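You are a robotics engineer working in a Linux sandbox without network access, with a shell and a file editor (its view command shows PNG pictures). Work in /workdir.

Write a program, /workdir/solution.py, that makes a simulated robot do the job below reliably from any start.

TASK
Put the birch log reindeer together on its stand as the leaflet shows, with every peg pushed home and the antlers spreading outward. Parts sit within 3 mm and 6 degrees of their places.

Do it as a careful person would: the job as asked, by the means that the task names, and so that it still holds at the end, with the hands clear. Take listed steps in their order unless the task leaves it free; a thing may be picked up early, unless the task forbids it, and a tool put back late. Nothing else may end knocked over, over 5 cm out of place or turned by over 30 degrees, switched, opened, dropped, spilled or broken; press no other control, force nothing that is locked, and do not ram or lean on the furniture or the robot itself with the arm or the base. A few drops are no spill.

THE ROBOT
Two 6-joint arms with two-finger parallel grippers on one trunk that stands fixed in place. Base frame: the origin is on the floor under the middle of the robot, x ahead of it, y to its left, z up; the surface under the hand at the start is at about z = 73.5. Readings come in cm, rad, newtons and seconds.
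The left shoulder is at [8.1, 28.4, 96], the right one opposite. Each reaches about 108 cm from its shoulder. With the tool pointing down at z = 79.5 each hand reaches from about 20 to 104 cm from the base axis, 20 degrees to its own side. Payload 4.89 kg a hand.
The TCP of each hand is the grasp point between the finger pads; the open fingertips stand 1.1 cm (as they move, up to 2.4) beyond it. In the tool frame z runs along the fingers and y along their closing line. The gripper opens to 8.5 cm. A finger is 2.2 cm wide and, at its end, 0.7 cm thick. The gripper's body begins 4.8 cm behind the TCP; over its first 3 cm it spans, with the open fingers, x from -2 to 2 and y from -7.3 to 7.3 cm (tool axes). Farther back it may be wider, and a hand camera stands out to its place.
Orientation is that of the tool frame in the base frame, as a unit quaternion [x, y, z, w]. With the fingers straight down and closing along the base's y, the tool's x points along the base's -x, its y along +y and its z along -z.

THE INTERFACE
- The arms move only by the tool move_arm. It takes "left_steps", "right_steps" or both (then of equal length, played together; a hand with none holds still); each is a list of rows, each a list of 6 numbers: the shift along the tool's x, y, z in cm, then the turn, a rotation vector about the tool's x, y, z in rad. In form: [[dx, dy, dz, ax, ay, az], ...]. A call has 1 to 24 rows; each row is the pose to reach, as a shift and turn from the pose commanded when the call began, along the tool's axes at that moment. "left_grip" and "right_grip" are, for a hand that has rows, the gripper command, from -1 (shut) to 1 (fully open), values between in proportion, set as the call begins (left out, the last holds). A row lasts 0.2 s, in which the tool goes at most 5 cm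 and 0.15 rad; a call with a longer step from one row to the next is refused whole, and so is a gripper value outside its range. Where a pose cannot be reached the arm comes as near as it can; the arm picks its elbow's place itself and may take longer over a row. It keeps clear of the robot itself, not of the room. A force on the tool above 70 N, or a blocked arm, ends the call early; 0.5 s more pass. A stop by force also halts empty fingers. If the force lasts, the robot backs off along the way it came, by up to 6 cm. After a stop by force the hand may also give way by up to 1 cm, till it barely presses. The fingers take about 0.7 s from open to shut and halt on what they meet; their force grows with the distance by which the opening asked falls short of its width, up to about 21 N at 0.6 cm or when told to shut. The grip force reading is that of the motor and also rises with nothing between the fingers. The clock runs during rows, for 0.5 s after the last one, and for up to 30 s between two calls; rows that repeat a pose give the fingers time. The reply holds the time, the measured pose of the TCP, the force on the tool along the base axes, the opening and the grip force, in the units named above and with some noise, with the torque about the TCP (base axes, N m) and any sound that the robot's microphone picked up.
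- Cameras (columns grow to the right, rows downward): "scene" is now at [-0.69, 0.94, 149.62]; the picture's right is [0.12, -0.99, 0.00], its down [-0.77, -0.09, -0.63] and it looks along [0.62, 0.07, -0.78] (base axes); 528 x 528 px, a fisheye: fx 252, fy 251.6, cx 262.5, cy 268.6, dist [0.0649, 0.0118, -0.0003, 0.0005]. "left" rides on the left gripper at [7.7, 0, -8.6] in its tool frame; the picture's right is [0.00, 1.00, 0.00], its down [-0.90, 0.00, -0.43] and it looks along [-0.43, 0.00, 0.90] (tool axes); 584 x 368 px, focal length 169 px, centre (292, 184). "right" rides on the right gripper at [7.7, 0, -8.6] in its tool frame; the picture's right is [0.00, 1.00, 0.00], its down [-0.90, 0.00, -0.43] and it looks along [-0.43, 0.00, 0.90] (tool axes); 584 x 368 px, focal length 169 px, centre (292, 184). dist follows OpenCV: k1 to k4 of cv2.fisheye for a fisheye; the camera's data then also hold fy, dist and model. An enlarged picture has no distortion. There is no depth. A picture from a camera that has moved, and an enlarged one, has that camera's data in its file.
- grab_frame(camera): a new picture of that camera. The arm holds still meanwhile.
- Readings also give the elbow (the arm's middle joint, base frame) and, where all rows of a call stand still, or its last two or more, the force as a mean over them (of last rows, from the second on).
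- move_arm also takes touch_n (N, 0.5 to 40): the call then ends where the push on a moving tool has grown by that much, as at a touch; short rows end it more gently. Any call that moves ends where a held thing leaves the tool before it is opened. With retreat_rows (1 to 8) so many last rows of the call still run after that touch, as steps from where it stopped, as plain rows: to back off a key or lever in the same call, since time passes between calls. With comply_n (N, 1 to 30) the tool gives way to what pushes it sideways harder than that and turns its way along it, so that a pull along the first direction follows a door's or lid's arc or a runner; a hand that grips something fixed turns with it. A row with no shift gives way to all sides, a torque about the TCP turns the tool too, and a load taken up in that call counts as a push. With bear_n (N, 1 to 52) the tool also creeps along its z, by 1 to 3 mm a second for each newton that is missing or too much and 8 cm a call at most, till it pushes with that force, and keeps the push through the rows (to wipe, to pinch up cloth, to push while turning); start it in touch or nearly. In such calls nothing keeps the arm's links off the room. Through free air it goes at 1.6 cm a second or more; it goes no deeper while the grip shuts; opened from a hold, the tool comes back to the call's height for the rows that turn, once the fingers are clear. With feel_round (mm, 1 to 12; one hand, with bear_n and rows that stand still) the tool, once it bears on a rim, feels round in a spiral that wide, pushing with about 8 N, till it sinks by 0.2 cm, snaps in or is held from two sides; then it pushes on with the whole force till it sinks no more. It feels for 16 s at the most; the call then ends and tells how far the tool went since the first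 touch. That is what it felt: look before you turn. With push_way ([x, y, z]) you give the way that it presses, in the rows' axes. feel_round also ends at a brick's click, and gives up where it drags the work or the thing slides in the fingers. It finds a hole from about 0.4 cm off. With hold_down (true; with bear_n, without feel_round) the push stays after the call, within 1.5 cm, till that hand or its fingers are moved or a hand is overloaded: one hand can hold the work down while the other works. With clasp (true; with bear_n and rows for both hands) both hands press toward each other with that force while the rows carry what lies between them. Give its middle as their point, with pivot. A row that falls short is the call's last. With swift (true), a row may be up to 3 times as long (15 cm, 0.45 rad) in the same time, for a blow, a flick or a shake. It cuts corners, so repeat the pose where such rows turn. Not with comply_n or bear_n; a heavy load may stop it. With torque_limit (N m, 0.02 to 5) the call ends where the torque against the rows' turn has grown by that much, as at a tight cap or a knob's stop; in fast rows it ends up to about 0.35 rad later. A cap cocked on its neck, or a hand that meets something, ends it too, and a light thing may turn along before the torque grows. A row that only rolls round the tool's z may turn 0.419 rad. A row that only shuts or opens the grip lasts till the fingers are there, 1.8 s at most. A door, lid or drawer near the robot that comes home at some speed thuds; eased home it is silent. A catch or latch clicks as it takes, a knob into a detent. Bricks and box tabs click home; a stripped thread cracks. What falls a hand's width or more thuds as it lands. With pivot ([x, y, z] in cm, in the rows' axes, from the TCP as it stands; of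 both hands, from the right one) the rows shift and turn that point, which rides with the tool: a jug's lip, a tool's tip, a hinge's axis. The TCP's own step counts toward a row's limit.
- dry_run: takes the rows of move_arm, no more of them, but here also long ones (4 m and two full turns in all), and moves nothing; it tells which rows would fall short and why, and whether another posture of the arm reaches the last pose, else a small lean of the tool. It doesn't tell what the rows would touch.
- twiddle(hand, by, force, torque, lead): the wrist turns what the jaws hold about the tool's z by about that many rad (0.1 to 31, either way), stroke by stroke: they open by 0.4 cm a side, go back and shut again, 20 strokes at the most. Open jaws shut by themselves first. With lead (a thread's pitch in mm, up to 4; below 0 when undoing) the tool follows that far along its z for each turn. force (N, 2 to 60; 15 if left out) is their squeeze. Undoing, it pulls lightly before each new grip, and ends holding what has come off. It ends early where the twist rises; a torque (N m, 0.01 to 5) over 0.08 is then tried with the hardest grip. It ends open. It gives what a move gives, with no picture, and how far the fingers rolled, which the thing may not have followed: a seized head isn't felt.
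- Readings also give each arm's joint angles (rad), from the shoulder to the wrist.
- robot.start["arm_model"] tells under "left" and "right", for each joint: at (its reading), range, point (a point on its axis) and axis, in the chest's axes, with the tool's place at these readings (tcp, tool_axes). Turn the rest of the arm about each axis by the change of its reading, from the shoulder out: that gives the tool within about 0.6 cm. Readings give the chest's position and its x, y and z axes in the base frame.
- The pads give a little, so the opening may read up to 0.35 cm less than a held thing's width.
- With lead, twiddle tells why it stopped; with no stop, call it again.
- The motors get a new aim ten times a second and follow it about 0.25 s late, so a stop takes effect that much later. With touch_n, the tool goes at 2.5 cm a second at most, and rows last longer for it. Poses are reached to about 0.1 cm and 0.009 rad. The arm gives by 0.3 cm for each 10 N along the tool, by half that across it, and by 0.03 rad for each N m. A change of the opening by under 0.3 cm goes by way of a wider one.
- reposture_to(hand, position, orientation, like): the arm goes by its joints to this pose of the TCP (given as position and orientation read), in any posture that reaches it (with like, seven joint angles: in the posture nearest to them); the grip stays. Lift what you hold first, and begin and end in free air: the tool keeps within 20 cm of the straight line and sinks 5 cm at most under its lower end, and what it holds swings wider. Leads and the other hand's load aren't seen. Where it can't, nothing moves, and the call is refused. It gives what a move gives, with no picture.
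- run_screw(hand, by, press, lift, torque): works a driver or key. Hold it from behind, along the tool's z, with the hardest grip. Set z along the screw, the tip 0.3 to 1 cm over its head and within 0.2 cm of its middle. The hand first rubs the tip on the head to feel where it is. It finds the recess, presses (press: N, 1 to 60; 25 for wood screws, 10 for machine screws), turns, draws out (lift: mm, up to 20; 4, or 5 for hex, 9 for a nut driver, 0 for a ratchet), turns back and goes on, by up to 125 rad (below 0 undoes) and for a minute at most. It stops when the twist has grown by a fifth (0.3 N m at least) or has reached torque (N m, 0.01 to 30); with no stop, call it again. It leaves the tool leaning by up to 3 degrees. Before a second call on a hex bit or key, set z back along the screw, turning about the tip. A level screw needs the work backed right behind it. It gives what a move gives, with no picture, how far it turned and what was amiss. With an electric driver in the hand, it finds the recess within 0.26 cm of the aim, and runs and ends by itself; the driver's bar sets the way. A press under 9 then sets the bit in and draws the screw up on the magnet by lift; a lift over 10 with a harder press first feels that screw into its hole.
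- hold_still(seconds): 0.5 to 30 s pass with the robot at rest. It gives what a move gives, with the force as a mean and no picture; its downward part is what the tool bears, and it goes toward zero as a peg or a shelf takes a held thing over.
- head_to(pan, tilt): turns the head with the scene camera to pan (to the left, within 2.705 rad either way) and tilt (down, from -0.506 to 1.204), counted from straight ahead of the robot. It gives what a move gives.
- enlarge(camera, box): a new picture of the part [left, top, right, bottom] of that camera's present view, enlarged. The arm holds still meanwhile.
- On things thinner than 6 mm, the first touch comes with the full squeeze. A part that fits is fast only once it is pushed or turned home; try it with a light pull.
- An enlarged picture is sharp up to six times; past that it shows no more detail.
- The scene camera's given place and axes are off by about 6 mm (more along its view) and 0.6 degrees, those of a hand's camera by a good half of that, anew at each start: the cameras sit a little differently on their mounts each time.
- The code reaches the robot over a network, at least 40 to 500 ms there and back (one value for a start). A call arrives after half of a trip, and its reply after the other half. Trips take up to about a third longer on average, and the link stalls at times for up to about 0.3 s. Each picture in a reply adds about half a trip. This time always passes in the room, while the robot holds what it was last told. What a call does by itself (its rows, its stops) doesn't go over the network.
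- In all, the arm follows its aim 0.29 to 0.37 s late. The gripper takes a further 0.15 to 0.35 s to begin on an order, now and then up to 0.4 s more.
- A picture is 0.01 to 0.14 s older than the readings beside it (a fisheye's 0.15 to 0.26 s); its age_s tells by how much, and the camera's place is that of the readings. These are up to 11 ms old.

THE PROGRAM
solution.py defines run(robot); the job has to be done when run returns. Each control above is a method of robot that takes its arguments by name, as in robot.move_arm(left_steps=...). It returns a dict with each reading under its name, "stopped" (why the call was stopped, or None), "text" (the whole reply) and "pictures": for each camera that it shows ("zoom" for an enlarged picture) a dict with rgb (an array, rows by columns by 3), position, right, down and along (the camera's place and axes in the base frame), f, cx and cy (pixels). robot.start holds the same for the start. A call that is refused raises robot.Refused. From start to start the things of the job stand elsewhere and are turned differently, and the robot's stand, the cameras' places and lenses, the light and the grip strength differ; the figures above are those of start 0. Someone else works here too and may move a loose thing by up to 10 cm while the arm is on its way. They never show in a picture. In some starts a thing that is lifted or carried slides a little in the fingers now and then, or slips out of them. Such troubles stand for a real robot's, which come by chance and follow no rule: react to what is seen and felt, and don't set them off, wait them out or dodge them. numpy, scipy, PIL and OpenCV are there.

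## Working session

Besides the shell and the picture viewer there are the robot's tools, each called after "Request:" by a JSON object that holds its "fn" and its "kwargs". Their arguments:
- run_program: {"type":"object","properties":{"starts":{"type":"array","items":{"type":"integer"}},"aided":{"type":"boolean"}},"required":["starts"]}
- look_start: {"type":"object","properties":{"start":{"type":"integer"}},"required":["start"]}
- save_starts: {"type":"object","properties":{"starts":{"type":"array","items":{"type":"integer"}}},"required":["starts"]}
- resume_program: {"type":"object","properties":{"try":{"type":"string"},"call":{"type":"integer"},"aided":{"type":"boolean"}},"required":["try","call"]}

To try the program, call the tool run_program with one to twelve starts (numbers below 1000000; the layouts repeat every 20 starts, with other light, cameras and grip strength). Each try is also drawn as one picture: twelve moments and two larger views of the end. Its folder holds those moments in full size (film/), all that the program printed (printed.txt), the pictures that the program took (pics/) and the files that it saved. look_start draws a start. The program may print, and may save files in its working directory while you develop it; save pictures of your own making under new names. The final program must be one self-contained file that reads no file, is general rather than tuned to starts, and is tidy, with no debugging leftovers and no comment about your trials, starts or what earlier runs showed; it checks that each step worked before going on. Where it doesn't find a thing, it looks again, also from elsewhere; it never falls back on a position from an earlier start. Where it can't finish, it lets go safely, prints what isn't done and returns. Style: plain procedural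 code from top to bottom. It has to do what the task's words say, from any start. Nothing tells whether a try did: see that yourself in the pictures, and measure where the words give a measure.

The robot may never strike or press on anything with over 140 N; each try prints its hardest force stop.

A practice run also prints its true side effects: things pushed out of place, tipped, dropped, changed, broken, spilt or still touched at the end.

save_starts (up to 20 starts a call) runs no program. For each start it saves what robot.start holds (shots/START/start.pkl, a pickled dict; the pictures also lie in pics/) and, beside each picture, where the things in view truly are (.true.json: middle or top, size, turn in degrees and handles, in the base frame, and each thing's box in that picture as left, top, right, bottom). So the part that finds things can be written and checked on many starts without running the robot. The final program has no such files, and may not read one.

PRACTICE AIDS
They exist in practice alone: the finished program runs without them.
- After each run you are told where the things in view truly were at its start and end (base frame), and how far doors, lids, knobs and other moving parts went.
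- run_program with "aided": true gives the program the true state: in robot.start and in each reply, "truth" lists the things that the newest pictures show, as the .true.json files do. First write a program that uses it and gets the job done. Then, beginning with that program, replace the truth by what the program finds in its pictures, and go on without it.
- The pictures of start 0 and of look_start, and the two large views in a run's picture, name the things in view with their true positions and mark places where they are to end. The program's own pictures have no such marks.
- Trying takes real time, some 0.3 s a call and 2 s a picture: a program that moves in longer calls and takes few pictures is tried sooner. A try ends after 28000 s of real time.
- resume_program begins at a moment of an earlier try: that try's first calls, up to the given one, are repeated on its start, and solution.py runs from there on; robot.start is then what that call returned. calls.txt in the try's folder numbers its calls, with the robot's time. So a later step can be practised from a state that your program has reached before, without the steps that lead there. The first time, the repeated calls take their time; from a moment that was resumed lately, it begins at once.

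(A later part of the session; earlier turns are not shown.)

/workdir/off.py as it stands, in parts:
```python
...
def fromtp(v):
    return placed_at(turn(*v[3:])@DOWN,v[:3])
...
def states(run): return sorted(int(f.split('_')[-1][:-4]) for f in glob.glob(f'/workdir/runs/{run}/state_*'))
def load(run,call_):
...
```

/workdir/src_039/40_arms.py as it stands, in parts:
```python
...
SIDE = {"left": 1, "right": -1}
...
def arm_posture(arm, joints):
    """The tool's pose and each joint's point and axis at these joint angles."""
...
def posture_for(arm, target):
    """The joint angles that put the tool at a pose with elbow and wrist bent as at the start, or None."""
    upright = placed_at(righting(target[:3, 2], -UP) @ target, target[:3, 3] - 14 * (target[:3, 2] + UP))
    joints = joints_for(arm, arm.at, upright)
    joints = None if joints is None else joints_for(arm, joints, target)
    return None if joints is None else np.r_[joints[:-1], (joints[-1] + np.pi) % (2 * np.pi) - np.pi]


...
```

```bash
cd /workdir; cat runs/040_start67/printed.txt | cut -c1-300; ./fl 040_start67 540 612 | head -120
```

```text
Setback: the body has left the fingers.
Setback: the neck has left the fingers.
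Setback: the first antler has left the fingers.
Setback: the right hand did not get to its place: stopped in row 7 (right hand): the arm was blocked; the commanded pose is now the measured one.
Setback: the right hand did not get to its place: stopped in row 7 (right hand): the arm was blocked (forearm on something outside); the commanded pose is now the measured one.
Setback: the right hand did not get to its place: stopped in row 7 (right hand): the arm was blocked; the commanded pose is now the measured one.
Setback: the right hand did not get to its place: stopped in row 7 (right hand): the arm was blocked (forearm on something outside); the commanded pose is now the measured one.
Setback: the right hand did not get to its place: stopped in row 7 (right hand): the arm was blocked; the commanded pose is now the measured one.
Setback: the right hand did not get to its place: stopped in row 7 (right hand): the arm was blocked (forearm on something outside); the commanded pose is now the measured one.
Setback: the right hand did not get to its place: stopped in row 7 (right hand): the arm was blocked (forearm on something outside); the commanded pose is now the measured one.
Setback: the right hand did not get to its place: stopped in row 8 (right hand): the arm was blocked; the commanded pose is now the measured one.
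Setback: the right hand did not get to its place: stopped in row 7 (right hand): the arm was blocked; the commanded pose is now the measured one.
Setback: the right hand did not get to its place: stopped in row 7 (right hand): the arm was blocked; the commanded pose is now the measured one.
Setback: the right hand did not get to its place: stopped in row 7 (right hand): the arm was blocked; the commanded pose is now the measured one.
Stopping: the work does not get any further.
Not done: first antler, second antler, nose.
#540 move right 7 {'touch_n': 10} [36.7 -20.54 81.91 0.46 0.92 0.] w 0.6 
#541 move right 4 {'touch_n': 10} [36.58 -20.61 84.2 0.46 0.92 0.] w 0.6 
#541 push_home head
#543 move right 10 {} [38.61 -11.73 98.98 0.11 0.57 0.46] w 0.6 
#543 FORCED DROP first antler 10 18
#544 move right 5 {'right_grip': np.float64(-0.5764705882352942)} [43.15 8.09 99.15 -0.34 0.69 -0.23] w 1.8 ['heard: thud']
#545 move right 1 {'right_grip': -1.0} [43.17 8.06 99.18 -0.11 0.57 -0.23] w 0.0 
#545 !! carry_to the first antler has left the fingers
#545 recover
#545 withdraw
#547 move right 14 {} [46.01 -32.03 109.25 0.23 0.11 -0.11] w 0.0 
#547 follow_stand
#548 fit148 stand [146] 0.80 [42.43 10.05 76.39 0 0 -89.67] d [-0.09 0.06 0 0 0 0.35]
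#548 seek_with first antler scene
#550 fit149 antler [148] 0.26 [40.65 6.57 76.68 -88.78 -22.76 22.39] d [-2.1 -4.69 0.25 0 0 0.]
#551 rec none first antler 149 [77.15 -13.94 74.44]
#552 rec none first antler 150 [49.55 50.46 74.44]
#552 close_in_on first antler
#552 look_down_on left first antler
#554 move left 11 {} [37.24 20.26 114.38 -11.53 -28.53 -44.11] w 5.66 
#556 fit150 antler [151] 0.22 [43.25 13.39 92.07 -2.87 -4.76 -4.94] d [0.05 0.26 -0.13 -2.87 -4.76 -4.93]
#556 fit151 antler [151] 0.19 [43.26 13.38 92.01 -0.05 0.94 -6.33] d [0.05 0.24 -0.2 -0.05 0.94 -6.31]
#556 fit152 antler [151] 0.45 [46.59 12. 95.69 91.99 34.37 -25.78] d [2.08 -1.13 0.79 0 0 0.]
#556 look_down_on left first antler
#558 move left 12 {} [47.13 8.74 105.57 -0.15 0.15 -135.23] w 5.66 
#560 fit153 antler [152] 0.31 [44.83 3.91 76.78 -90 -61.23 -81.53] d [-2.92 -5.57 -17.79 0 0 0.]
#562 move left 17 {} [45.94 50.12 109.23 0 -0.23 0.34] w 5.66 
#562 look_down_on right first antler
#564 move right 7 {} [33.06 -28.64 100 12.62 -18.59 32.61] w 0.0 STOP 7 the arm was blocked; 
#564 !! look_down_on the right hand did not get to its place: stopped in row 7 (right hand): the arm was blocked; the commanded pose is now the measur
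#564 recover
#564 withdraw
#566 move right 6 {} [45.94 -32.06 109.07 0.23 0 0.11] w 0.0 
#566 follow_stand
#567 fit154 stand [153] 0.80 [42.44 10.05 76.39 0 0 -89.67] d [-0.08 0.06 0 0 0 0.34]
#567 close_in_on first antler
#567 look_down_on right first antler
#569 move right 7 {} [34.09 -28.45 100.2 12.74 -17.88 32.38] w 0.0 STOP 7 the arm was blocked (
#569 !! look_down_on the right hand did not get to its place: stopped in row 7 (right hand): the arm was blocked (forearm on something outside); the c
#569 recover
#569 withdraw
#571 move right 6 {} [46.02 -32.06 109.02 0 0 -0.11] w 0.0 
#571 follow_stand
#572 fit155 stand [154] 0.80 [42.44 10.04 76.39 0 0 -89.67] d [-0.08 0.05 0 0 0 0.35]
#572 close_in_on first antler
#572 look_down_on right first antler
#574 move right 7 {} [32.79 -28.48 99.58 13.11 -18.37 33.12] w 0.0 STOP 7 the arm was blocked; 
#574 !! look_down_on the right hand did not get to its place: stopped in row 7 (right hand): the arm was blocked; the commanded pose is now the measur
#574 recover
#574 withdraw
#576 move right 6 {} [32.87 -28.64 99.74 12.97 -18.35 32.72] w 0.0 STOP 2 the arm was blocked (
#578 move right 6 {} [46.07 -32.04 109.2 -0.11 -0.46 -0.34] w 0.0 
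#578 follow_stand
#579 fit156 stand [155] 0.80 [42.44 10.04 76.39 0 0 -89.68] d [-0.08 0.05 0 0 0 0.33]
#579 close_in_on first antler
#579 look_down_on right first antler
#581 move right 10 {} [29.39 -13.17 98.1 -11.77 -28.19 -44.12] w 0.0 
#583 fit157 antler [156] 0.06 [35.52 -20.43 75.71 2.19 -2.17 -2.75] d [-0.04 0.01 -0.08 2.19 -2.17 -2.75]
#583 fit158 antler [156] 0.06 [35.52 -20.43 75.71 2.21 -2.11 -2.78] d [-0.04 0.01 -0.08 2.21 -2.11 -2.78]
#583 fit159 antler [156] 0.30 [32.17 -16.71 82.04 103.54 96.69 -0.36] d [-4.69 3.73 3.55 0 0 0.]
#583 seek_with first antler right
#585 fit160 antler [158] 0.33 [19.88 -22.58 78.76 -67.56 71.67 72.16] d [-4.48 -1.84 4.33 0 0 0.]
#586 rec none first antler 159 [75.95 -13.94 74.44]
#588 move right 10 {} [46.17 -31.96 109.01 0 -0.34 0.11] w 0.0 
#588 look_down_on left first antler
#590 move left 11 {} [37.31 20.36 114.52 -11.42 -28.42 -44.12] w 5.66 
#592 fit161 antler [160] 0.22 [43.27 13.35 92.12 -2.96 -4.35 -4.25] d [0.06 0.22 -0.09 -2.97 -4.34 -4.24]
#592 fit162 antler [160] 0.19 [43.29 13.33 92.05 -0.34 1.34 -5.65] d [0.08 0.19 -0.16 -0.34 1.34 -5.64]
#592 fit163 antler [160] 0.57 [49.32 11.23 93.12 13.83 -46.44 -92.84] d [4.82 -1.9 -1.79 0 0 0.]
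#592 look_down_on left first antler
#594 move left 12 {} [46.84 10.24 106.49 -0.29 0.15 -135.23] w 5.66 
#596 fit164 antler [161] 0.30 [45.93 6.86 80.68 -56.94 81. 82.16] d [-1.53 -4.15 -14.78 0 0 0.]
#598 move left 17 {} [45.92 50.12 108.81 -0.46 0 -0.23] w 5.66 
#598 look_down_on right first antler
#600 move right 7 {} [33.98 -28.39 100.39 12.86 -18. 32.26] w 0.0 STOP 7 the arm was blocked (
#600 !! look_down_on the right hand did not get to its place: stopped in row 7 (right hand): the arm was blocked (forearm on something outside); the c
#600 recover
#600 withdraw
#602 move right 6 {} [45.89 -31.91 108.98 -0.11 0 0.11] w 0.0 
#602 follow_stand
#603 fit165 stand [162] 0.80 [42.44 10.04 76.39 0 0 -89.68] d [-0.08 0.05 0 0 0 0.33]
#603 close_in_on first antler
#603 look_down_on right first antler
#605 move right 7 {} [33.95 -28.56 99.83 13.1 -18.12 33.09] w 0.0 STOP 7 the arm was blocked; 
#605 !! look_down_on the right hand did not get to its place: stopped in row 7 (right hand): the arm was blocked; the commanded pose is now the measur
#605 recover
#605 withdraw
#607 move right 6 {} [45.94 -32.08 109.15 0.23 0 0.] w 0.0 
#607 follow_stand
#608 fit166 stand [163] 0.80 [42.45 10.04 76.39 0 0 -89.69] d [-0.07 0.05 0 0 0 0.33]
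#608 close_in_on first antler
#608 look_down_on right first antler
#610 move right 7 {} [33.08 -28.36 100.18 12.51 -18.47 32.62] w 0.0 STOP 7 the arm was blocked (
#610 !! look_down_on the right hand did not get to its place: stopped in row 7 (right hand): the arm was blocked (forearm on something outside); the c
#610 recover
#610 withdraw
#612 move right 6 {} [45.82 -31.81 108.51 0.34 0.34 0.34] w 0.0 
#612 follow_stand
```

View /workdir/runs/040_start67/film.png

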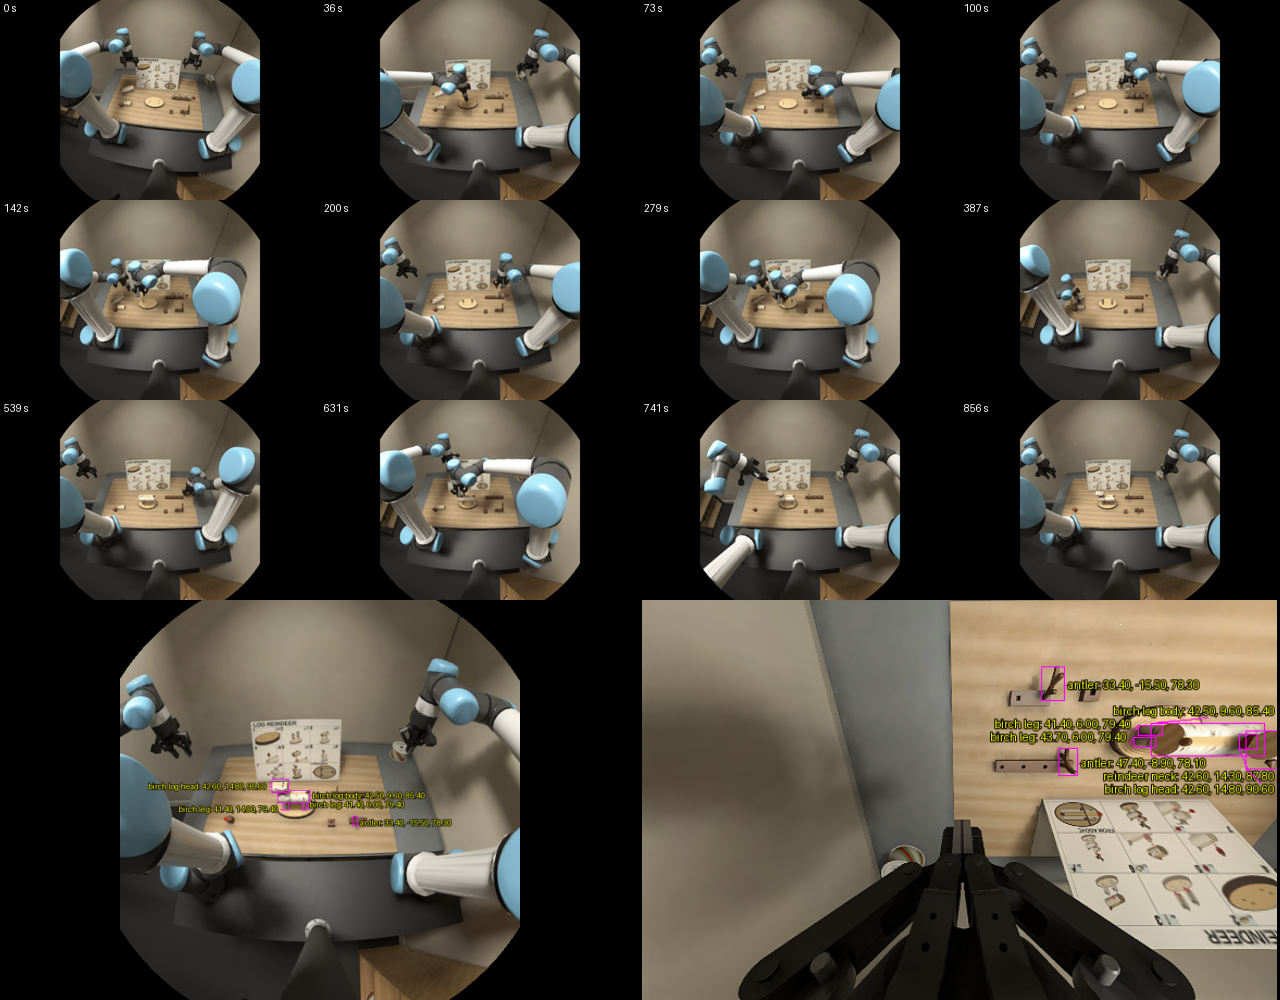

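```bash
cd /workdir; sed -n 560,566p runs/040_start67/calls.txt | cut -c1-300; ls runs/040_start67/pics | head -3;  ls shots; cat t39.py | head -50; cat off.py | head -40
```

```text
560 745.3 s enlarge
561 748.7 s dry_run
562 753.0 s move_arm
563 753.3 s dry_run
564 755.4 s move_arm
565 755.6 s dry_run
566 757.7 s move_arm
000_left.json
000_left.png
000_right.json
0
1
10
11
12
13
14
15
16
17
18
19
2
3
4
5
6
7
8
9
exec(open('/workdir/off.py').read())
def seat_of(job,name): return planned_pose(job,name)
for run,st,p in(('032_start55',296,[59.78,-5.61,78.37,4.5,-146.65,3.64]),):
    job=load(run,st); name='first antler'; job.poses[name]=from_row(np.r_[p[:3],np.radians(p[3:])]); job.fallen={name}; sort=job.kinds[name]
    t=time.time(); places,seats=resting_places(job,name,job.poses[name]),seat_of(job,name)@sort.alike
    onward=[next(plans_for(job,nearer_hand(place[:3,3]),name,place,seats,patience=12),None) for place in places]
    print([o and round(o.cost) for o in onward],time.time()-t)
    plan=approach(job,name,places,np.array([60.0 if each is None else each.cost for each in onward]))
    print(plan and (plan.hand,plan.width,plan.cost,as_row(plan.end),tp(plan.end@plan.grasp),tp(job.poses[name]@plan.grasp)),time.time()-t)
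exec(open('/workdir/dev2.py').read())
class FakeRobot:
    class Refused(Exception): pass
    def dry_run(s,**k): return dict(text='ok')
    def move_arm(s,**k):
        job=s.job
        for h in HANDS:
            if h+'_steps' in k:
                T0=tool_pose(job,h)
                for row in k[h+'_steps']: set_hand(job,h,T0@from_row(np.array(row)))
                if h+'_grip' in k: job.reading[h+'_gripper_width']=(k[h+'_grip']+1)/2*8.5
        return dict(job.reading,stopped=None)
def fromtp(v):
    return placed_at(turn(*v[3:])@DOWN,v[:3])
def tp(T):
    r=as_row(T@inverse(DOWN)); return np.r_[T[:3,3],np.degrees(r[3:])].round(0)
def set_hand(job,hand,T,w=None,via=None):
    arm=job.arms[hand]; j=np.array(job.reading.get(hand+'_joint angles',arm.at))
    a=arm_posture(arm,j)[0]
    for p in leg_of_way(a,T,6,.3):
        k=joints_for(arm,j,p)
        if k is not None: j=k
    job.reading[hand+'_joint angles']=j; job.reading[hand+'_position']=T[:3,3]; job.reading[hand+'_orientation']=Rotation.from_matrix(T[:3,:3]).as_quat()
    if w is not None: job.reading[hand+'_gripper_width']=w
_K=kit(); kit=lambda:_K; _G={}
def states(run): return sorted(int(f.split('_')[-1][:-4]) for f in glob.glob(f'/workdir/runs/{run}/state_*'))
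def load(run,call_):
    st=pickle.load(open(f'/workdir/runs/{run}/state_{call_}.pkl','rb'))
    r=FakeRobot(); r.start=dict(pictures=st.pop('cams'))
    global read_arm
    ra=read_arm; read_arm=lambda *a:None
    job=new_job(r); read_arm=ra; r.job=job
    vars(job).update(st); job.reading={}; job.grippers=_G
    for h in HANDS: set_hand(job,h,arm_posture(job.arms[h],job.arms[h].at)[0],3)
    return job
```

View /workdir/runs/040_start67/film/11_856s.png

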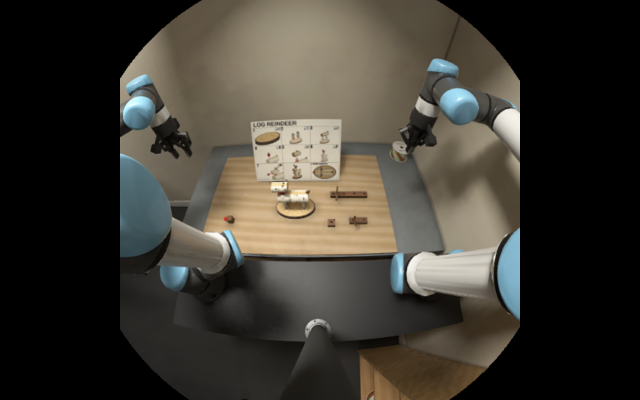

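```bash
cd /workdir; cat > t45.py <<'E'
exec(open('/workdir/off.py').read())
import re,sys
def moves(run):
    for l in open(f'/workdir/runs/{run}/log.txt'):
        m=re.search(r'#(\d+)\s+move (\w+) \d+ \{.*?\} \[(.*?)\]',l)
        if m: yield int(m[1]),m[2],np.array(m[3].split(),float),'STOP' in l and 'blocked' in l
if __name__=='__main__':
  for run in sorted(x.split('/')[-1] for p in sys.argv[1:] for x in glob.glob(f'/workdir/runs/{p}*')):
    job=load(run,states(run)[0]); rows=[]; last={}
    for n,h,v,b in moves(run):
        if h in last and np.abs(last[h]-v).max()<2.5 and not b: continue
        last[h]=v
        j=posture_for(job.arms[h],fromtp(v))
        if j is None: continue
        P=arm_posture(job.arms[h],j)[1]
        rows.append((n,SIDE[h],*P[3],*P[4]))
        if b: print('  blocked',n,h,v,'elbow',P[3].round(1),'wrist',P[4].round(1),j.round(2))
    rows=np.array(rows)
    print(run,'board y %.0f'%job.poses['board'][1,3],[ (s,rows[rows[:,1]==s][rows[rows[:,1]==s][:,2].argmin()][[0,2,3,4]].round(0).tolist()) for s in(1,-1)])
E
python t45.py 040_start67 035; python - <<'E'
exec(open('/workdir/off.py').read())
job=load('040_start67',80)
a=job.arms['right']; print(a.points,a.axes,a.at,a.limits)
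E
```

```text
035_start121 board y 0 [(1, [67.0, -5.0, 38.0, 137.0]), (-1, [282.0, -16.0, -40.0, 132.0])]
035_start122 board y -5 [(1, [447.0, -5.0, 39.0, 137.0]), (-1, [317.0, -6.0, -42.0, 137.0])]
035_start123 board y -5 [(1, [260.0, -8.0, 41.0, 136.0]), (-1, [503.0, -9.0, -45.0, 136.0])]
035_start124 board y 5 [(1, [403.0, -6.0, 38.0, 137.0]), (-1, [294.0, -5.0, -40.0, 137.0])]
035_start125 board y 5 [(1, [526.0, -10.0, 41.0, 135.0]), (-1, [549.0, -5.0, -40.0, 137.0])]
035_start126 board y 5 [(1, [497.0, -12.0, 40.0, 134.0]), (-1, [240.0, -5.0, -40.0, 137.0])]
035_start127 board y 10 [(1, [498.0, -27.0, 37.0, 122.0]), (-1, [522.0, -4.0, -40.0, 137.0])]
035_start128 board y 5 [(1, [472.0, -6.0, 38.0, 137.0]), (-1, [315.0, -5.0, -40.0, 137.0])]
035_start129 board y -0 [(1, [500.0, -14.0, 47.0, 133.0]), (-1, [363.0, -6.0, -40.0, 137.0])]
035_start130 board y 10 [(1, [330.0, -6.0, 40.0, 137.0]), (-1, [73.0, -4.0, -40.0, 137.0])]
035_start131 board y -5 [(1, [293.0, -8.0, 43.0, 136.0]), (-1, [489.0, -9.0, -45.0, 136.0])]
035_start132 board y -5 [(1, [256.0, -7.0, 43.0, 137.0]), (-1, [273.0, -6.0, -42.0, 137.0])]
  blocked 564 right [ 33.06 -28.64 100.    12.62 -18.59  32.61] elbow [-23.  -30.3 124.8] wrist [ 13.5 -44.1 121.2] [-0.36 -0.83  0.    2.49  1.79  1.21 -0.91]
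  blocked 569 right [ 34.09 -28.45 100.2   12.74 -17.88  32.38] elbow [-21.7 -31.9 126.6] wrist [ 15.1 -44.3 121.4] [-0.32 -0.77  0.    2.47  1.84  1.22 -0.87]
  blocked 574 right [ 32.79 -28.48  99.58  13.11 -18.37  33.12] elbow [-23.1 -30.2 124.7] wrist [ 13.4 -44.1 120.8] [-0.36 -0.83  0.    2.5   1.79  1.2  -0.93]
  blocked 576 right [ 32.87 -28.64  99.74  12.97 -18.35  32.72] elbow [-23.1 -30.1 124.7] wrist [ 13.4 -44.1 121. ] [-0.37 -0.83  0.    2.49  1.78  1.2  -0.92]
  blocked 600 right [ 33.98 -28.39 100.39  12.86 -18.    32.26] elbow [-21.9 -31.8 126.4] wrist [ 14.9 -44.3 121.6] [-0.33 -0.77  0.    2.47  1.83  1.21 -0.87]
  blocked 605 right [ 33.95 -28.56  99.83  13.1  -18.12  33.09] elbow [-21.8 -31.4 126.4] wrist [ 14.8 -44.4 121.1] [-0.34 -0.78  0.    2.48  1.83  1.21 -0.9 ]
  blocked 610 right [ 33.08 -28.36 100.18  12.51 -18.47  32.62] elbow [-23.1 -30.9 125. ] wrist [ 13.7 -44.  121.3] [-0.34 -0.82  0.    2.48  1.8   1.21 -0.89]
  blocked 615 right [ 32.72 -28.63  99.37  13.69 -18.96  33.7 ] elbow [-23.1 -29.2 124.2] wrist [ 12.9 -44.1 120.6] [-0.39 -0.85  0.    2.51  1.77  1.18 -0.97]
  blocked 620 right [ 34.   -28.45  99.82  13.1  -18.12  33.09] elbow [-21.7 -31.6 126.5] wrist [ 14.9 -44.4 121. ] [-0.34 -0.77  0.    2.48  1.84  1.21 -0.9 ]
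  blocked 625 right [ 33.85 -28.45  99.55  13.1  -18.25  32.87] elbow [-21.9 -31.4 126.2] wrist [ 14.7 -44.3 120.7] [-0.34 -0.78  0.    2.49  1.84  1.2  -0.9 ]
  blocked 630 right [ 32.85 -28.31  99.77  13.33 -18.25  32.75] elbow [-23.  -30.5 124.8] wrist [ 13.5 -44.1 121. ] [-0.35 -0.82  0.    2.49  1.79  1.2  -0.91]
  blocked 635 right [ 33.88 -28.3  100.03  13.09 -17.77  32.74] elbow [-21.8 -31.9 126.5] wrist [ 15.  -44.3 121.3] [-0.33 -0.77  0.    2.47  1.83  1.21 -0.88]
040_start67 board y 10 [(1, [554.0, -20.0, 41.0, 130.0]), (-1, [615.0, -23.0, -29.0, 124.0])]
[[  5.992 -42.001  95.99 ]
 [  3.594 -28.411  95.99 ]
 [  3.594 -28.411  95.99 ]
 [ 18.062 -39.164 136.65 ]
 [ 55.133 -32.631 125.71 ]
 [ 52.926 -20.121 125.71 ]
 [ 62.776 -18.383 115.71 ]] [[ 0.     0.     1.   ]
 [-0.174  0.985  0.   ]
 [ 0.     0.     0.   ]
 [-0.174  0.985  0.   ]
 [ 0.174 -0.985  0.   ]
 [-0.985 -0.174  0.   ]
 [-0.     0.    -1.   ]] [0.175 0.295 0.    1.558 1.853 1.571 0.175] [[-2.967  2.967]
 [-1.658  1.955]
 [ 0.     0.   ]
 [ 0.035  2.862]
 [-1.152  4.765]
 [-2.967  2.967]
 [-3.054  3.054]]
```

```bash
cd /workdir; python - <<'E'
import json,glob
for s in range(20):
    names={}
    for f in glob.glob(f'shots/{s}/pics/*.true.json'):
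        d=json.load(open(f))
        for t in (d if isinstance(d,list) else d.get('things',d)):
            n=t['name']
            if not any(w in n for w in('leg','antler','body','neck','head','nose','stand','leaflet')): names[n]=(t.get('centre'),t.get('size'))
    print(s,names)
E
python - <<'E'
import cv2,numpy as np
ims=[cv2.resize(cv2.imread(f'/workdir/shots/{s}/pics/000_scene.png'),(330,330)) for s in range(20)]
for s,i in enumerate(ims): cv2.putText(i,str(s),(5,25),0,0.8,(255,255,255),2)
cv2.imwrite('/workdir/pics/a.png',np.vstack([np.hstack(ims[r*5:r*5+5]) for r in range(4)]))
E
```

```text
0 {'reindeer project board': ([49.3, 10.0, 75.6], [88.0, 57.5, 4.3])}
1 {'reindeer project board': ([49.3, 0.0, 75.6], [88.0, 57.5, 4.3])}
2 {'reindeer project board': ([54.3, -5.0, 75.6], [88.0, 57.5, 4.3])}
3 {'reindeer project board': ([54.3, -5.0, 75.6], [88.0, 57.5, 4.3]), 'big lime striped ribbon spool': ([84.8, -64.0, 76.8], [11.2, 11.2, 6.6])}
4 {'reindeer project board': ([49.3, 5.0, 75.6], [88.0, 57.5, 4.3])}
5 {'reindeer project board': ([54.3, 5.0, 75.6], [88.0, 57.5, 4.3]), 'big lime striped ribbon spool': ([84.8, -54.0, 76.8], [11.2, 11.2, 6.6])}
6 {'big lime striped ribbon spool': ([79.8, -54.0, 76.8], [11.2, 11.2, 6.6]), 'reindeer project board': ([49.3, 5.0, 75.6], [88.0, 57.5, 4.3])}
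7 {'reindeer project board': ([49.3, 10.0, 75.6], [88.0, 57.5, 4.3])}
8 {'reindeer project board': ([49.3, 5.0, 75.6], [88.0, 57.5, 4.3]), 'big lime striped ribbon spool': ([79.8, -54.0, 76.8], [11.2, 11.2, 6.6])}
9 {'big lime striped ribbon spool': ([79.8, -59.0, 76.8], [11.2, 11.2, 6.6]), 'reindeer project board': ([49.3, 0.0, 75.6], [88.0, 57.5, 4.3])}
10 {'reindeer project board': ([49.3, 10.0, 75.6], [88.0, 57.5, 4.3])}
11 {'reindeer project board': ([54.3, -5.0, 75.6], [88.0, 57.5, 4.3]), 'big lime striped ribbon spool': ([84.8, -64.0, 76.8], [11.2, 11.2, 6.6])}
12 {'reindeer project board': ([54.3, -5.0, 75.6], [88.0, 57.5, 4.3]), 'big lime striped ribbon spool': ([84.8, -64.0, 76.8], [11.2, 11.2, 6.6])}
13 {'reindeer project board': ([54.3, 5.0, 75.6], [88.0, 57.5, 4.3]), 'big lime striped ribbon spool': ([84.8, -54.0, 76.8], [11.2, 11.2, 6.6])}
14 {'reindeer project board': ([49.3, 0.0, 75.6], [88.0, 57.5, 4.3]), 'big lime striped ribbon spool': ([79.8, -59.0, 76.8], [11.2, 11.2, 6.6])}
15 {'reindeer project board': ([49.3, -5.0, 75.6], [88.0, 57.5, 4.3]), 'big lime striped ribbon spool': ([79.8, -64.0, 76.8], [11.2, 11.2, 6.6])}
16 {'reindeer project board': ([54.3, 5.0, 75.6], [88.0, 57.5, 4.3]), 'big lime striped ribbon spool': ([84.8, -54.0, 76.8], [11.2, 11.2, 6.6])}
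17 {'big lime striped ribbon spool': ([79.8, -49.0, 76.8], [11.2, 11.2, 6.6]), 'reindeer project board': ([49.3, 10.0, 75.6], [88.0, 57.5, 4.3])}
18 {'reindeer project board': ([54.3, -5.0, 75.6], [88.0, 57.5, 4.3])}
19 {'reindeer project board': ([49.3, 0.0, 75.6], [88.0, 57.5, 4.3]), 'big lime striped ribbon spool': ([79.8, -59.0, 76.8], [11.2, 11.2, 6.6])}
```

View /workdir/pics/a.png

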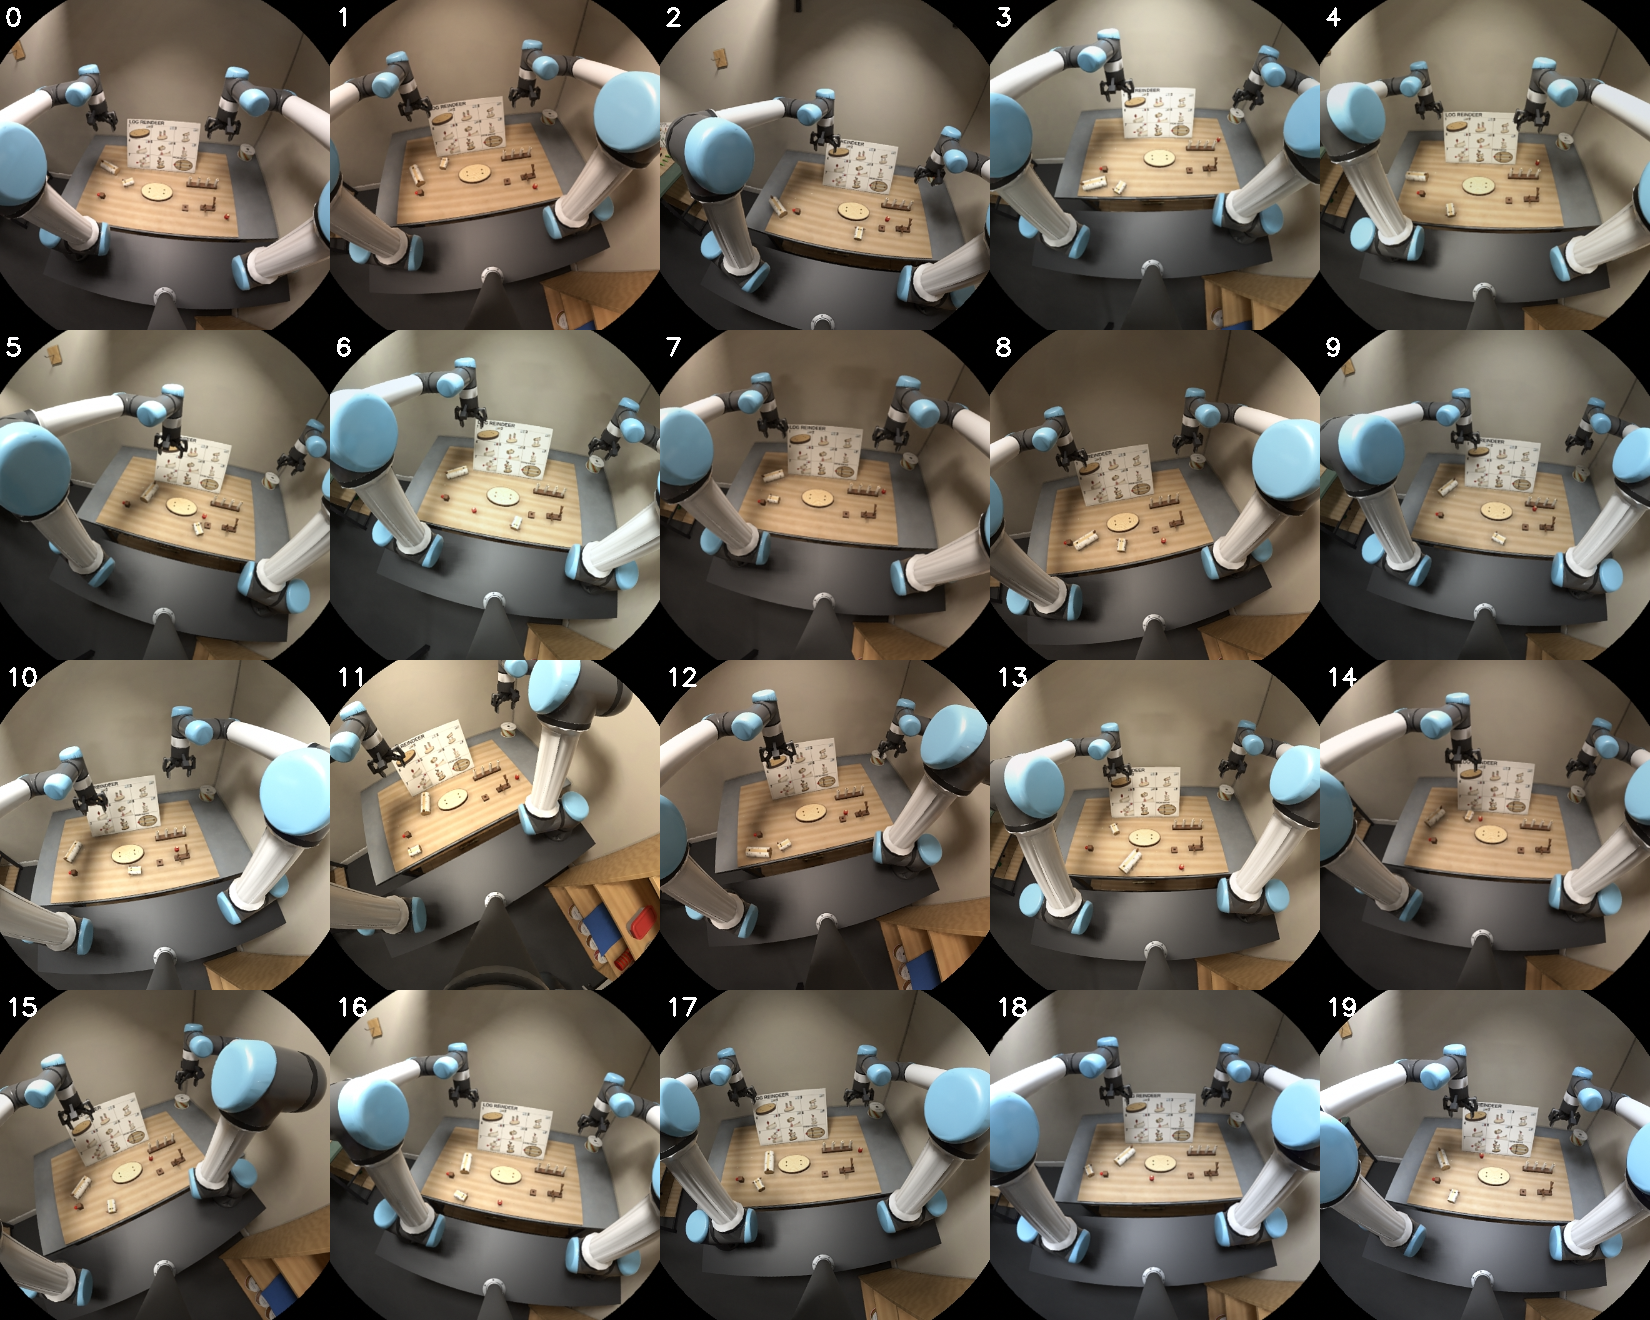

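```bash
cd /workdir; python t45.py 033 034 040 | grep -v blocked | sed 's/\.0//g'; ./fl 035_start127 490 503
```

```text
033_start101 board y -0 [(1, [467, -9, 43, 136]), (-1, [260, -15, -40, 133])]
033_start102 board y -5 [(1, [477, -6, 46, 137]), (-1, [480, -9, -45, 136])]
033_start103 board y -5 [(1, [250, -7, 41, 136]), (-1, [505, -9, -45, 136])]
033_start104 board y 5 [(1, [422, -6, 38, 137]), (-1, [420, -5, -40, 137])]
033_start105 board y 5 [(1, [460, -6, 41, 137]), (-1, [73, -5, -40, 137])]
033_start106 board y 5 [(1, [417, -6, 38, 137]), (-1, [263, -5, -40, 137])]
033_start107 board y 10 [(1, [526, -18, 48, 131]), (-1, [496, -4, -40, 137])]
033_start108 board y 5 [(1, [457, -12, 40, 135]), (-1, [61, -5, -39, 137])]
033_start109 board y -0 [(1, [704, -9, 43, 136]), (-1, [575, -6, -40, 137])]
033_start110 board y 10 [(1, [465, -6, 36, 136]), (-1, [73, -4, -40, 137])]
033_start111 board y -5 [(1, [345, -8, 44, 136]), (-1, [4, -4, -39, 137])]
033_start112 board y -5 [(1, [242, -7, 43, 136]), (-1, [259, -6, -42, 137])]
034_start107 board y 10 [(1, [515, -6, 36, 136]), (-1, [394, -4, -40, 137])]
034_start109 board y 0 [(1, [519, -17, 50, 131]), (-1, [394, -6, -40, 137])]
034_start110 board y 10 [(1, [482, -7, 40, 137]), (-1, [474, -7, -47, 136])]
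034_start111 board y -5 [(1, [349, -8, 43, 136]), (-1, [4, -4, -39, 137])]
034_start113 board y 5 [(1, [496, -6, 41, 137]), (-1, [505, -5, -40, 137])]
034_start114 board y 0 [(1, [549, -13, 44, 134]), (-1, [566, -8, -48, 136])]
034_start115 board y -5 [(1, [479, -6, 44, 137]), (-1, [482, -9, -43, 136])]
034_start116 board y 5 [(1, [308, -7, 43, 136]), (-1, [306, -5, -40, 137])]
034_start117 board y 10 [(1, [333, -11, 40, 135]), (-1, [61, -4, -40, 137])]
034_start118 board y -5 [(1, [404, -6, 39, 137]), (-1, [332, -7, -42, 137])]
034_start119 board y -0 [(1, [35, -5, 38, 137]), (-1, [495, -8, -48, 136])]
034_start120 board y 10 [(1, [407, -10, 38, 135]), (-1, [280, -11, -41, 135])]
040_start61 board y 0 [(1, [502, -16, 40, 133]), (-1, [835, -20, -42, 129])]
040_start62 board y -5 [(1, [35, -5, 39, 137]), (-1, [682, -9, -45, 136])]
040_start63 board y -5 [(1, [278, -7, 41, 136]), (-1, [276, -4, -37, 137])]
040_start64 board y 5 [(1, [557, -16, 41, 132]), (-1, [401, -9, -43, 136])]
040_start65 board y 5 [(1, [389, -6, 50, 136]), (-1, [624, -5, -40, 137])]
040_start66 board y 5 [(1, [519, -17, 41, 132]), (-1, [450, -7, -46, 136])]
040_start67 board y 10 [(1, [554, -20, 41, 130]), (-1, [615, -23, -29, 124])]
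040_start68 board y 5 [(1, [626, -12, 40, 134]), (-1, [296, -10, -50, 135])]
040_start69 board y 0 [(1, [67, -5, 38, 137]), (-1, [468, -15, -43, 133])]
040_start70 board y 10 [(1, [345, -15, 39, 133]), (-1, [352, -4, -40, 137])]
040_start71 board y -5 [(1, [67, -4, 40, 137]), (-1, [278, -4, -37, 137])]
040_start72 board y -5 [(1, [705, -8, 39, 136]), (-1, [526, -4, -37, 137])]
#491 fit135 head [131, 132] 0.83 [42.64 14.53 88.89 0.22 0.31 -89.62] d [0.09 -0.27 -0.06 0.34 0.06 0.39]
#491 let_go
#492 move left 1 {'left_grip': -0.19999999999999996} [42.63 19.06 92.03 2.03 2.29 -89.17] w 3.42 
#493 move left 9 {'touch_n': 5} [42.7 18.88 97.45 2.03 2.29 -89.17] w 3.42 
#496 fit136 head [133, 134] 0.82 [42.65 14.65 88.89 -0.21 -0.01 -90.14] d [0.11 -0.15 -0.06 -0.14 0.13 -0.13]
#496 fit137 nose [133, 134] 0.75 [42.68 17.76 90.3 -69.29 -69.28 -69.29] d [0.01 0 -0.04 0 0 -0.]
#496 sits nose True [-0.04 0.01 0 0 0 0.] plan [-0.11 0.13 -0.15 0 0 0.]
#496 inspect
#496 watch left
#498 move left 8 {} [23.54 30.9 100.4 0.14 -0.28 -119.74] w 3.42 
#498 watch right
#500 move right 3 {} [62.64 16.39 95.28 0.26 -0.26 -99.82] w 2.2 
#503 fit138 head [135, 136] 0.69 [42.69 14.67 88.89 0.07 0.68 -89.9] d [0.15 -0.14 -0.06 0.48 0.39 0.11]
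#503 fit139 nose [135, 136] 0.76 [42.67 17.74 90.33 -69.29 -69.28 -69.29] d [-0.03 -0.02 -0.05 0 0 0.]
#503 sits nose True [-0.05 -0.03 -0.02 0 0 -0.] plan [-0.09 0.12 -0.17 0 0 -0.]
#503 watch left
```

```bash
cd /workdir; cat runs/040_start71/printed.txt | cut -c1-200; ./fl 040_start71 75 165 | head -130
```

```text
Setback: the leg 1 has left the fingers.
Setback: the fingers did not get round the leg 1: stopped in row 7 (right hand): the force on the tool changed by as much as was asked; the commanded pose now lies on the row's line, as far along as t
Setback: the fingers did not get round the leg 1: stopped in row 7 (right hand): the force on the tool changed by as much as was asked; the commanded pose now lies on the row's line, as far along as t
Setback: the fingers did not get round the leg 1: stopped in row 7 (right hand): the force on the tool changed by as much as was asked; the commanded pose now lies on the row's line, as far along as t
Setback: the fingers did not get round the leg 1: stopped in row 8 (right hand): the force on the tool changed by as much as was asked; the commanded pose now lies on the row's line, as far along as t
Setback: the fingers did not get round the leg 1: stopped in row 7 (right hand): the force on the tool changed by as much as was asked; the commanded pose now lies on the row's line, as far along as t
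Setback: the fingers did not get round the leg 1: stopped in row 7 (right hand): the force on the tool changed by as much as was asked; the commanded pose now lies on the row's line, as far along as t
Setback: the fingers did not get round the leg 1: stopped in row 7 (right hand): the force on the tool changed by as much as was asked; the commanded pose now lies on the row's line, as far along as t
Stopping: the work does not get any further.
Not done: leg 1, leg 2, leg 3, leg 4, body, neck, head, first antler, second antler, nose.
#76 fit18 body [17] 0.76 [52.85 9.66 74.39 0 0 162.81] d [-2.1 0.29 -0.05 0 0 0.]
#76 seek_with neck scene
#78 fit19 neck [19] 0.70 [42.33 -43.25 75.39 0 0 9.82] d [-0.98 0.98 0.95 0 0 0.]
#78 seek_with head scene
#80 fit20 head [21] 0.84 [30.36 23.88 74.39 0 0 87.82] d [-1. -0.3 -0.05 0 0 0.]
#80 close_in_on leg 1
#80 look_down_on right leg 1
#82 move right 11 {} [55.66 -22.44 89.94 -0.46 0.23 0.23] w 8.56 
#84 fit21 leg [22] 0.72 [54.57 -22.51 75.99 -0.03 -0.18 -90.05] d [0.05 0.03 0 -0.13 -0.09 -0.]
#84 mount leg 1
#85 move right 1 {'right_grip': -0.10588235294117643} [55.65 -22.45 89.96 -0.34 0.23 0.23] w 3.76 
#87 move right 2 {} [54.5 -22.46 86.97 -0.34 -0.34 -0.34] w 3.76 
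#87 plan leg 1 right w1.60 open 3.8 lean 0 0 cost 0.0
#87 pick leg 1
#89 fit22 leg [22, 23] 0.72 [54.56 -22.5 75.96 -0.12 -0.03 -90.59] d [-0.02 0 -0.03 0.04 0.15 -0.55]
#89 fit23 leg [23] 0.73 [54.54 -22.5 75.96 -0.12 -0.03 -90.59] d [-0.01 0 0 0 0 0.]
#90 move right 8 {'touch_n': 5} [54.53 -22.55 81.94 0.23 0.23 -0.34] w 3.76 
#92 fit24 leg [22, 24] 0.76 [54.57 -22.49 75.99 -0.02 -0.07 -90.93] d [0.01 0.01 0.03 0.04 -0.09 -0.34]
#92 fit25 leg [24] 0.82 [54.56 -22.49 75.99 -0.02 -0.07 -90.93] d [0 0 0 0 0 -0.]
#93 move right 1 {'right_grip': -1.0} [54.52 -22.55 81.94 0.23 0.23 -0.8] w 1.56 
#94 move right 8 {'touch_n': 10} [54.6 -22.49 84.39 0.23 0.23 -0.8] w 1.56 
#95 move right 4 {'touch_n': 10} [54.69 -22.46 86.73 0.23 0.23 -0.8] w 1.56 
#95 push_home stand
#97 move right 1 {} [54.26 -21.56 86.62 0.23 0.23 -0.46] w 1.56 
#97 FORCED DROP leg 1 1 8
#98 move right 5 {'right_grip': np.float64(-0.3411764705882353)} [49.82 -4.29 85.92 0 0.23 -0.34] w 2.85 
#99 move right 1 {'right_grip': -1.0} [49.9 -4.38 85.92 0.11 -0.34 -0.34] w 0.0 
#99 !! carry_to the leg 1 has left the fingers
#99 recover
#99 withdraw
#101 move right 16 {} [45.78 -44.94 108.99 0 0.46 0.23] w 0.0 
#101 follow_stand
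#102 fit26 stand [25] 0.80 [47.49 -5.03 76.39 0 0 -90.1] d [-0.05 -0.03 0 0 0 -0.04]
#102 seek_with leg 1 scene
#104 fit27 leg [27] 0.68 [54.34 -12.67 75.14 89.58 -12.73 12.11] d [-0.59 3.57 0.69 0 0 0.]
#104 seek_with body scene
#106 fit28 body [29] 0.76 [52.85 9.66 74.39 0 0 162.81] d [-2.1 0.29 -0.05 0 0 0.]
#106 seek_with neck scene
#108 fit29 neck [31] 0.70 [42.34 -43.25 75.39 0 0 11.22] d [-0.97 0.98 0.95 0 0 0.]
#108 seek_with head scene
#110 fit30 head [33] 0.84 [30.36 23.88 74.39 0 0 87.83] d [-1. -0.3 -0.05 0 0 0.]
#110 close_in_on leg 1
#110 look_down_on right leg 1
#112 move right 11 {} [55.63 -15.7 97.14 -0.23 0 0.23] w 0.0 
#114 fit31 leg [34] 0.63 [54.23 -12.61 75.18 90.64 -11.77 11.37] d [-0.1 3.07 0.06 0 0 0.]
#114 look_down_on right leg 1
#116 move right 20 {} [53.3 -15.55 86.51 -0.32 0.16 156.57] w 0.0 
#117 move right 3 {} [53.18 -15.61 86.03 0.18 0 -180.] w 0.0 
#119 fit32 leg [35] 0.86 [54.24 -12.62 75.23 88.54 -11.77 11.65] d [0.02 2.98 0.1 0 0 0.]
#119 fit33 leg [34, 35] 0.76 [54.23 -12.62 75.23 89.77 -3.38 2.68] d [0 -0.01 0.04 -1.33 10.83 -0.25]
#119 fit34 leg [34, 35] 0.75 [54.23 -12.62 75.23 89.79 -2.21 1.51] d [0 0 0 0.01 1.49 -0.01]
#119 depth leg 1 0.75 [[0.1, 12.4], [0.0, 12.6]] base 29
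#119 FOUND leg 1 [54.2 -15.62 75.24] off 0.0 tilt 90/90
#119 inspect
#119 close_in_on leg 1
#119 look_down_on right leg 1
#121 move right 4 {} [53.28 -15.64 97.14 0.18 0 -180.] w 0.0 
#123 fit35 leg [36] 0.80 [54.2 -12.6 75.16 89.28 -12.14 11.53] d [0 3.01 -0.08 0 0 0.]
#123 look_down_on right leg 1
#125 move right 20 {} [55.04 -15.58 86.72 0 0.23 23.65] w 0.0 
#126 move right 3 {} [55.11 -15.56 86.19 0 0.23 0.23] w 0.0 
#128 fit36 leg [37] 0.80 [54.24 -12.62 75.14 88.96 -11.66 10.77] d [0.06 2.98 -0.02 0 0 0.]
#128 fit37 leg [36, 37] 0.80 [54.22 -12.61 75.2 88.66 -17.7 17.02] d [0.01 -0.01 0.05 0.02 -7.05 -0.03]
#128 fit38 leg [36, 37] 0.78 [54.23 -12.61 75.21 89.55 -9.96 9.27] d [0.01 0 0.01 0.08 9.89 -0.]
#128 depth leg 1 0.78 [[0.1, 2.8], [0.1, 2.1]] base 30
#128 FOUND leg 1 [54.2 -15.61 75.21] off 0.0 tilt 90/90
#128 mount leg 1
#129 move right 1 {'right_grip': -0.10588235294117643} [55.1 -15.56 86.2 0 0.23 0.23] w 3.78 
#131 move right 12 {} [54.51 -21.22 81.64 21.79 25.52 -88.95] w 3.78 
#131 plan leg 1 right w1.60 open 3.8 lean 30 60 cost 12.6
#131 pick leg 1
#133 fit39 leg [37, 38] 0.75 [54.24 -12.62 75.15 89.67 -9.58 8.85] d [0.01 -0.01 -0.06 0.09 0.51 -0.01]
#133 fit40 leg [38] 0.65 [54.23 -12.64 75.15 89.66 -9.61 8.82] d [-0.01 -0.01 0 0 0 -0.04]
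#134 move right 8 {'touch_n': 5} [54.34 -19.32 78.27 21.01 25.65 -89.08] w 3.78 STOP 7 the force on the tool
#135 move right 8 {} [54.51 -21.85 82.45 21.26 25.9 -89.03] w 3.78 
#135 !! pick the fingers did not get round the leg 1: stopped in row 7 (right hand): the force on the tool changed by as much as was asked; the comman
#135 recover
#135 withdraw
#136 move right 6 {'touch_n': 10} [54.67 -21.88 86.53 21.26 25.9 -89.03] w 3.78 
#138 move right 13 {} [45.81 -45.26 109.1 0.23 0 -0.11] w 3.78 
#138 follow_stand
#139 fit41 stand [39] 0.80 [47.49 -5.02 76.39 0 0 -90.09] d [-0.06 -0.02 0 0 0 -0.04]
#139 seek_with leg 1 scene
#141 fit42 leg [41] 0.68 [54.34 -12.66 75.14 89.09 -13.04 12.02] d [-0.59 3.57 0.69 0 0 0.]
#141 seek_with body scene
#143 fit43 body [43] 0.76 [52.87 9.67 74.39 0 0 162.83] d [-2.48 0.31 -0.05 0 0 0.]
#143 seek_with neck scene
#145 fit44 neck [45] 0.70 [42.33 -43.25 75.39 0 0 9.75] d [-0.98 0.98 0.95 0 0 0.]
#145 seek_with head scene
#147 fit45 head [47] 0.84 [30.36 23.88 74.39 0 0 87.82] d [-1. -0.3 -0.05 0 0 0.]
#147 close_in_on leg 1
#147 look_down_on right leg 1
#149 move right 12 {} [55.32 -15.37 96.98 -0.23 0.11 -0.11] w 3.78 
#151 fit46 leg [48] 0.67 [54.23 -12.63 75.18 90.4 -8.77 8.28] d [-0.07 3.03 0.03 0 0 0.]
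#151 look_down_on right leg 1
#153 move right 20 {} [53.34 -15.71 86.65 -0.16 0.16 156.46] w 3.78 
#154 move right 3 {} [53.16 -15.7 86.15 0.18 -0.18 -180.] w 3.78 
#156 fit47 leg [49] 0.85 [54.21 -12.61 75.19 88.27 -11.85 11.97] d [-0.01 3.02 0.06 0 0 0.]
#156 fit48 leg [48, 49] 0.76 [54.22 -12.62 75.25 89.91 -4.65 3.94] d [-0.01 0.01 0.08 -0.68 5.38 -0.18]
#156 fit49 leg [48, 49] 0.73 [54.21 -12.62 75.21 89.35 -9.26 8.76] d [-0.01 0 -0.05 -0.34 -6.01 0.13]
#156 depth leg 1 0.73 [[0.0, 1.2], [0.0, 3.8]] base 30
#156 FOUND leg 1 [54.19 -15.62 75.22] off 0.0 tilt 90/90
#156 mount leg 1
#158 move right 20 {} [54.15 -19.17 86.13 17.47 1.39 20.71] w 3.78 
#159 move right 16 {} [54.66 -21.21 81.69 20.75 26.16 -89.05] w 3.78 
#159 plan leg 1 right w1.60 open 3.8 lean 30 60 cost 12.6
#159 pick leg 1
#161 fit50 leg [49, 50] 0.74 [54.21 -12.62 75.21 89.27 -11.1 10.54] d [0 0.01 0 0.07 -2.31 -0.03]
#161 fit51 leg [50] 0.62 [54.22 -12.63 75.21 89.27 -11.12 10.52] d [0.01 -0.01 0 0 0 -0.03]
#162 move right 8 {'touch_n': 5} [54.51 -19.21 78.28 21.74 24.44 -88.48] w 3.78 STOP 7 the force on the tool
#163 move right 8 {} [54.56 -21.78 82.69 22. 24.58 -88.53] w 3.78 
#163 !! pick the fingers did not get round the leg 1: stopped in row 7 (right hand): the force on the tool changed by as much as was asked; the comman
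#163 recover
#163 withdraw
#164 move right 6 {'touch_n': 10} [54.54 -21.79 86.77 22. 24.58 -88.53] w 3.78 
```

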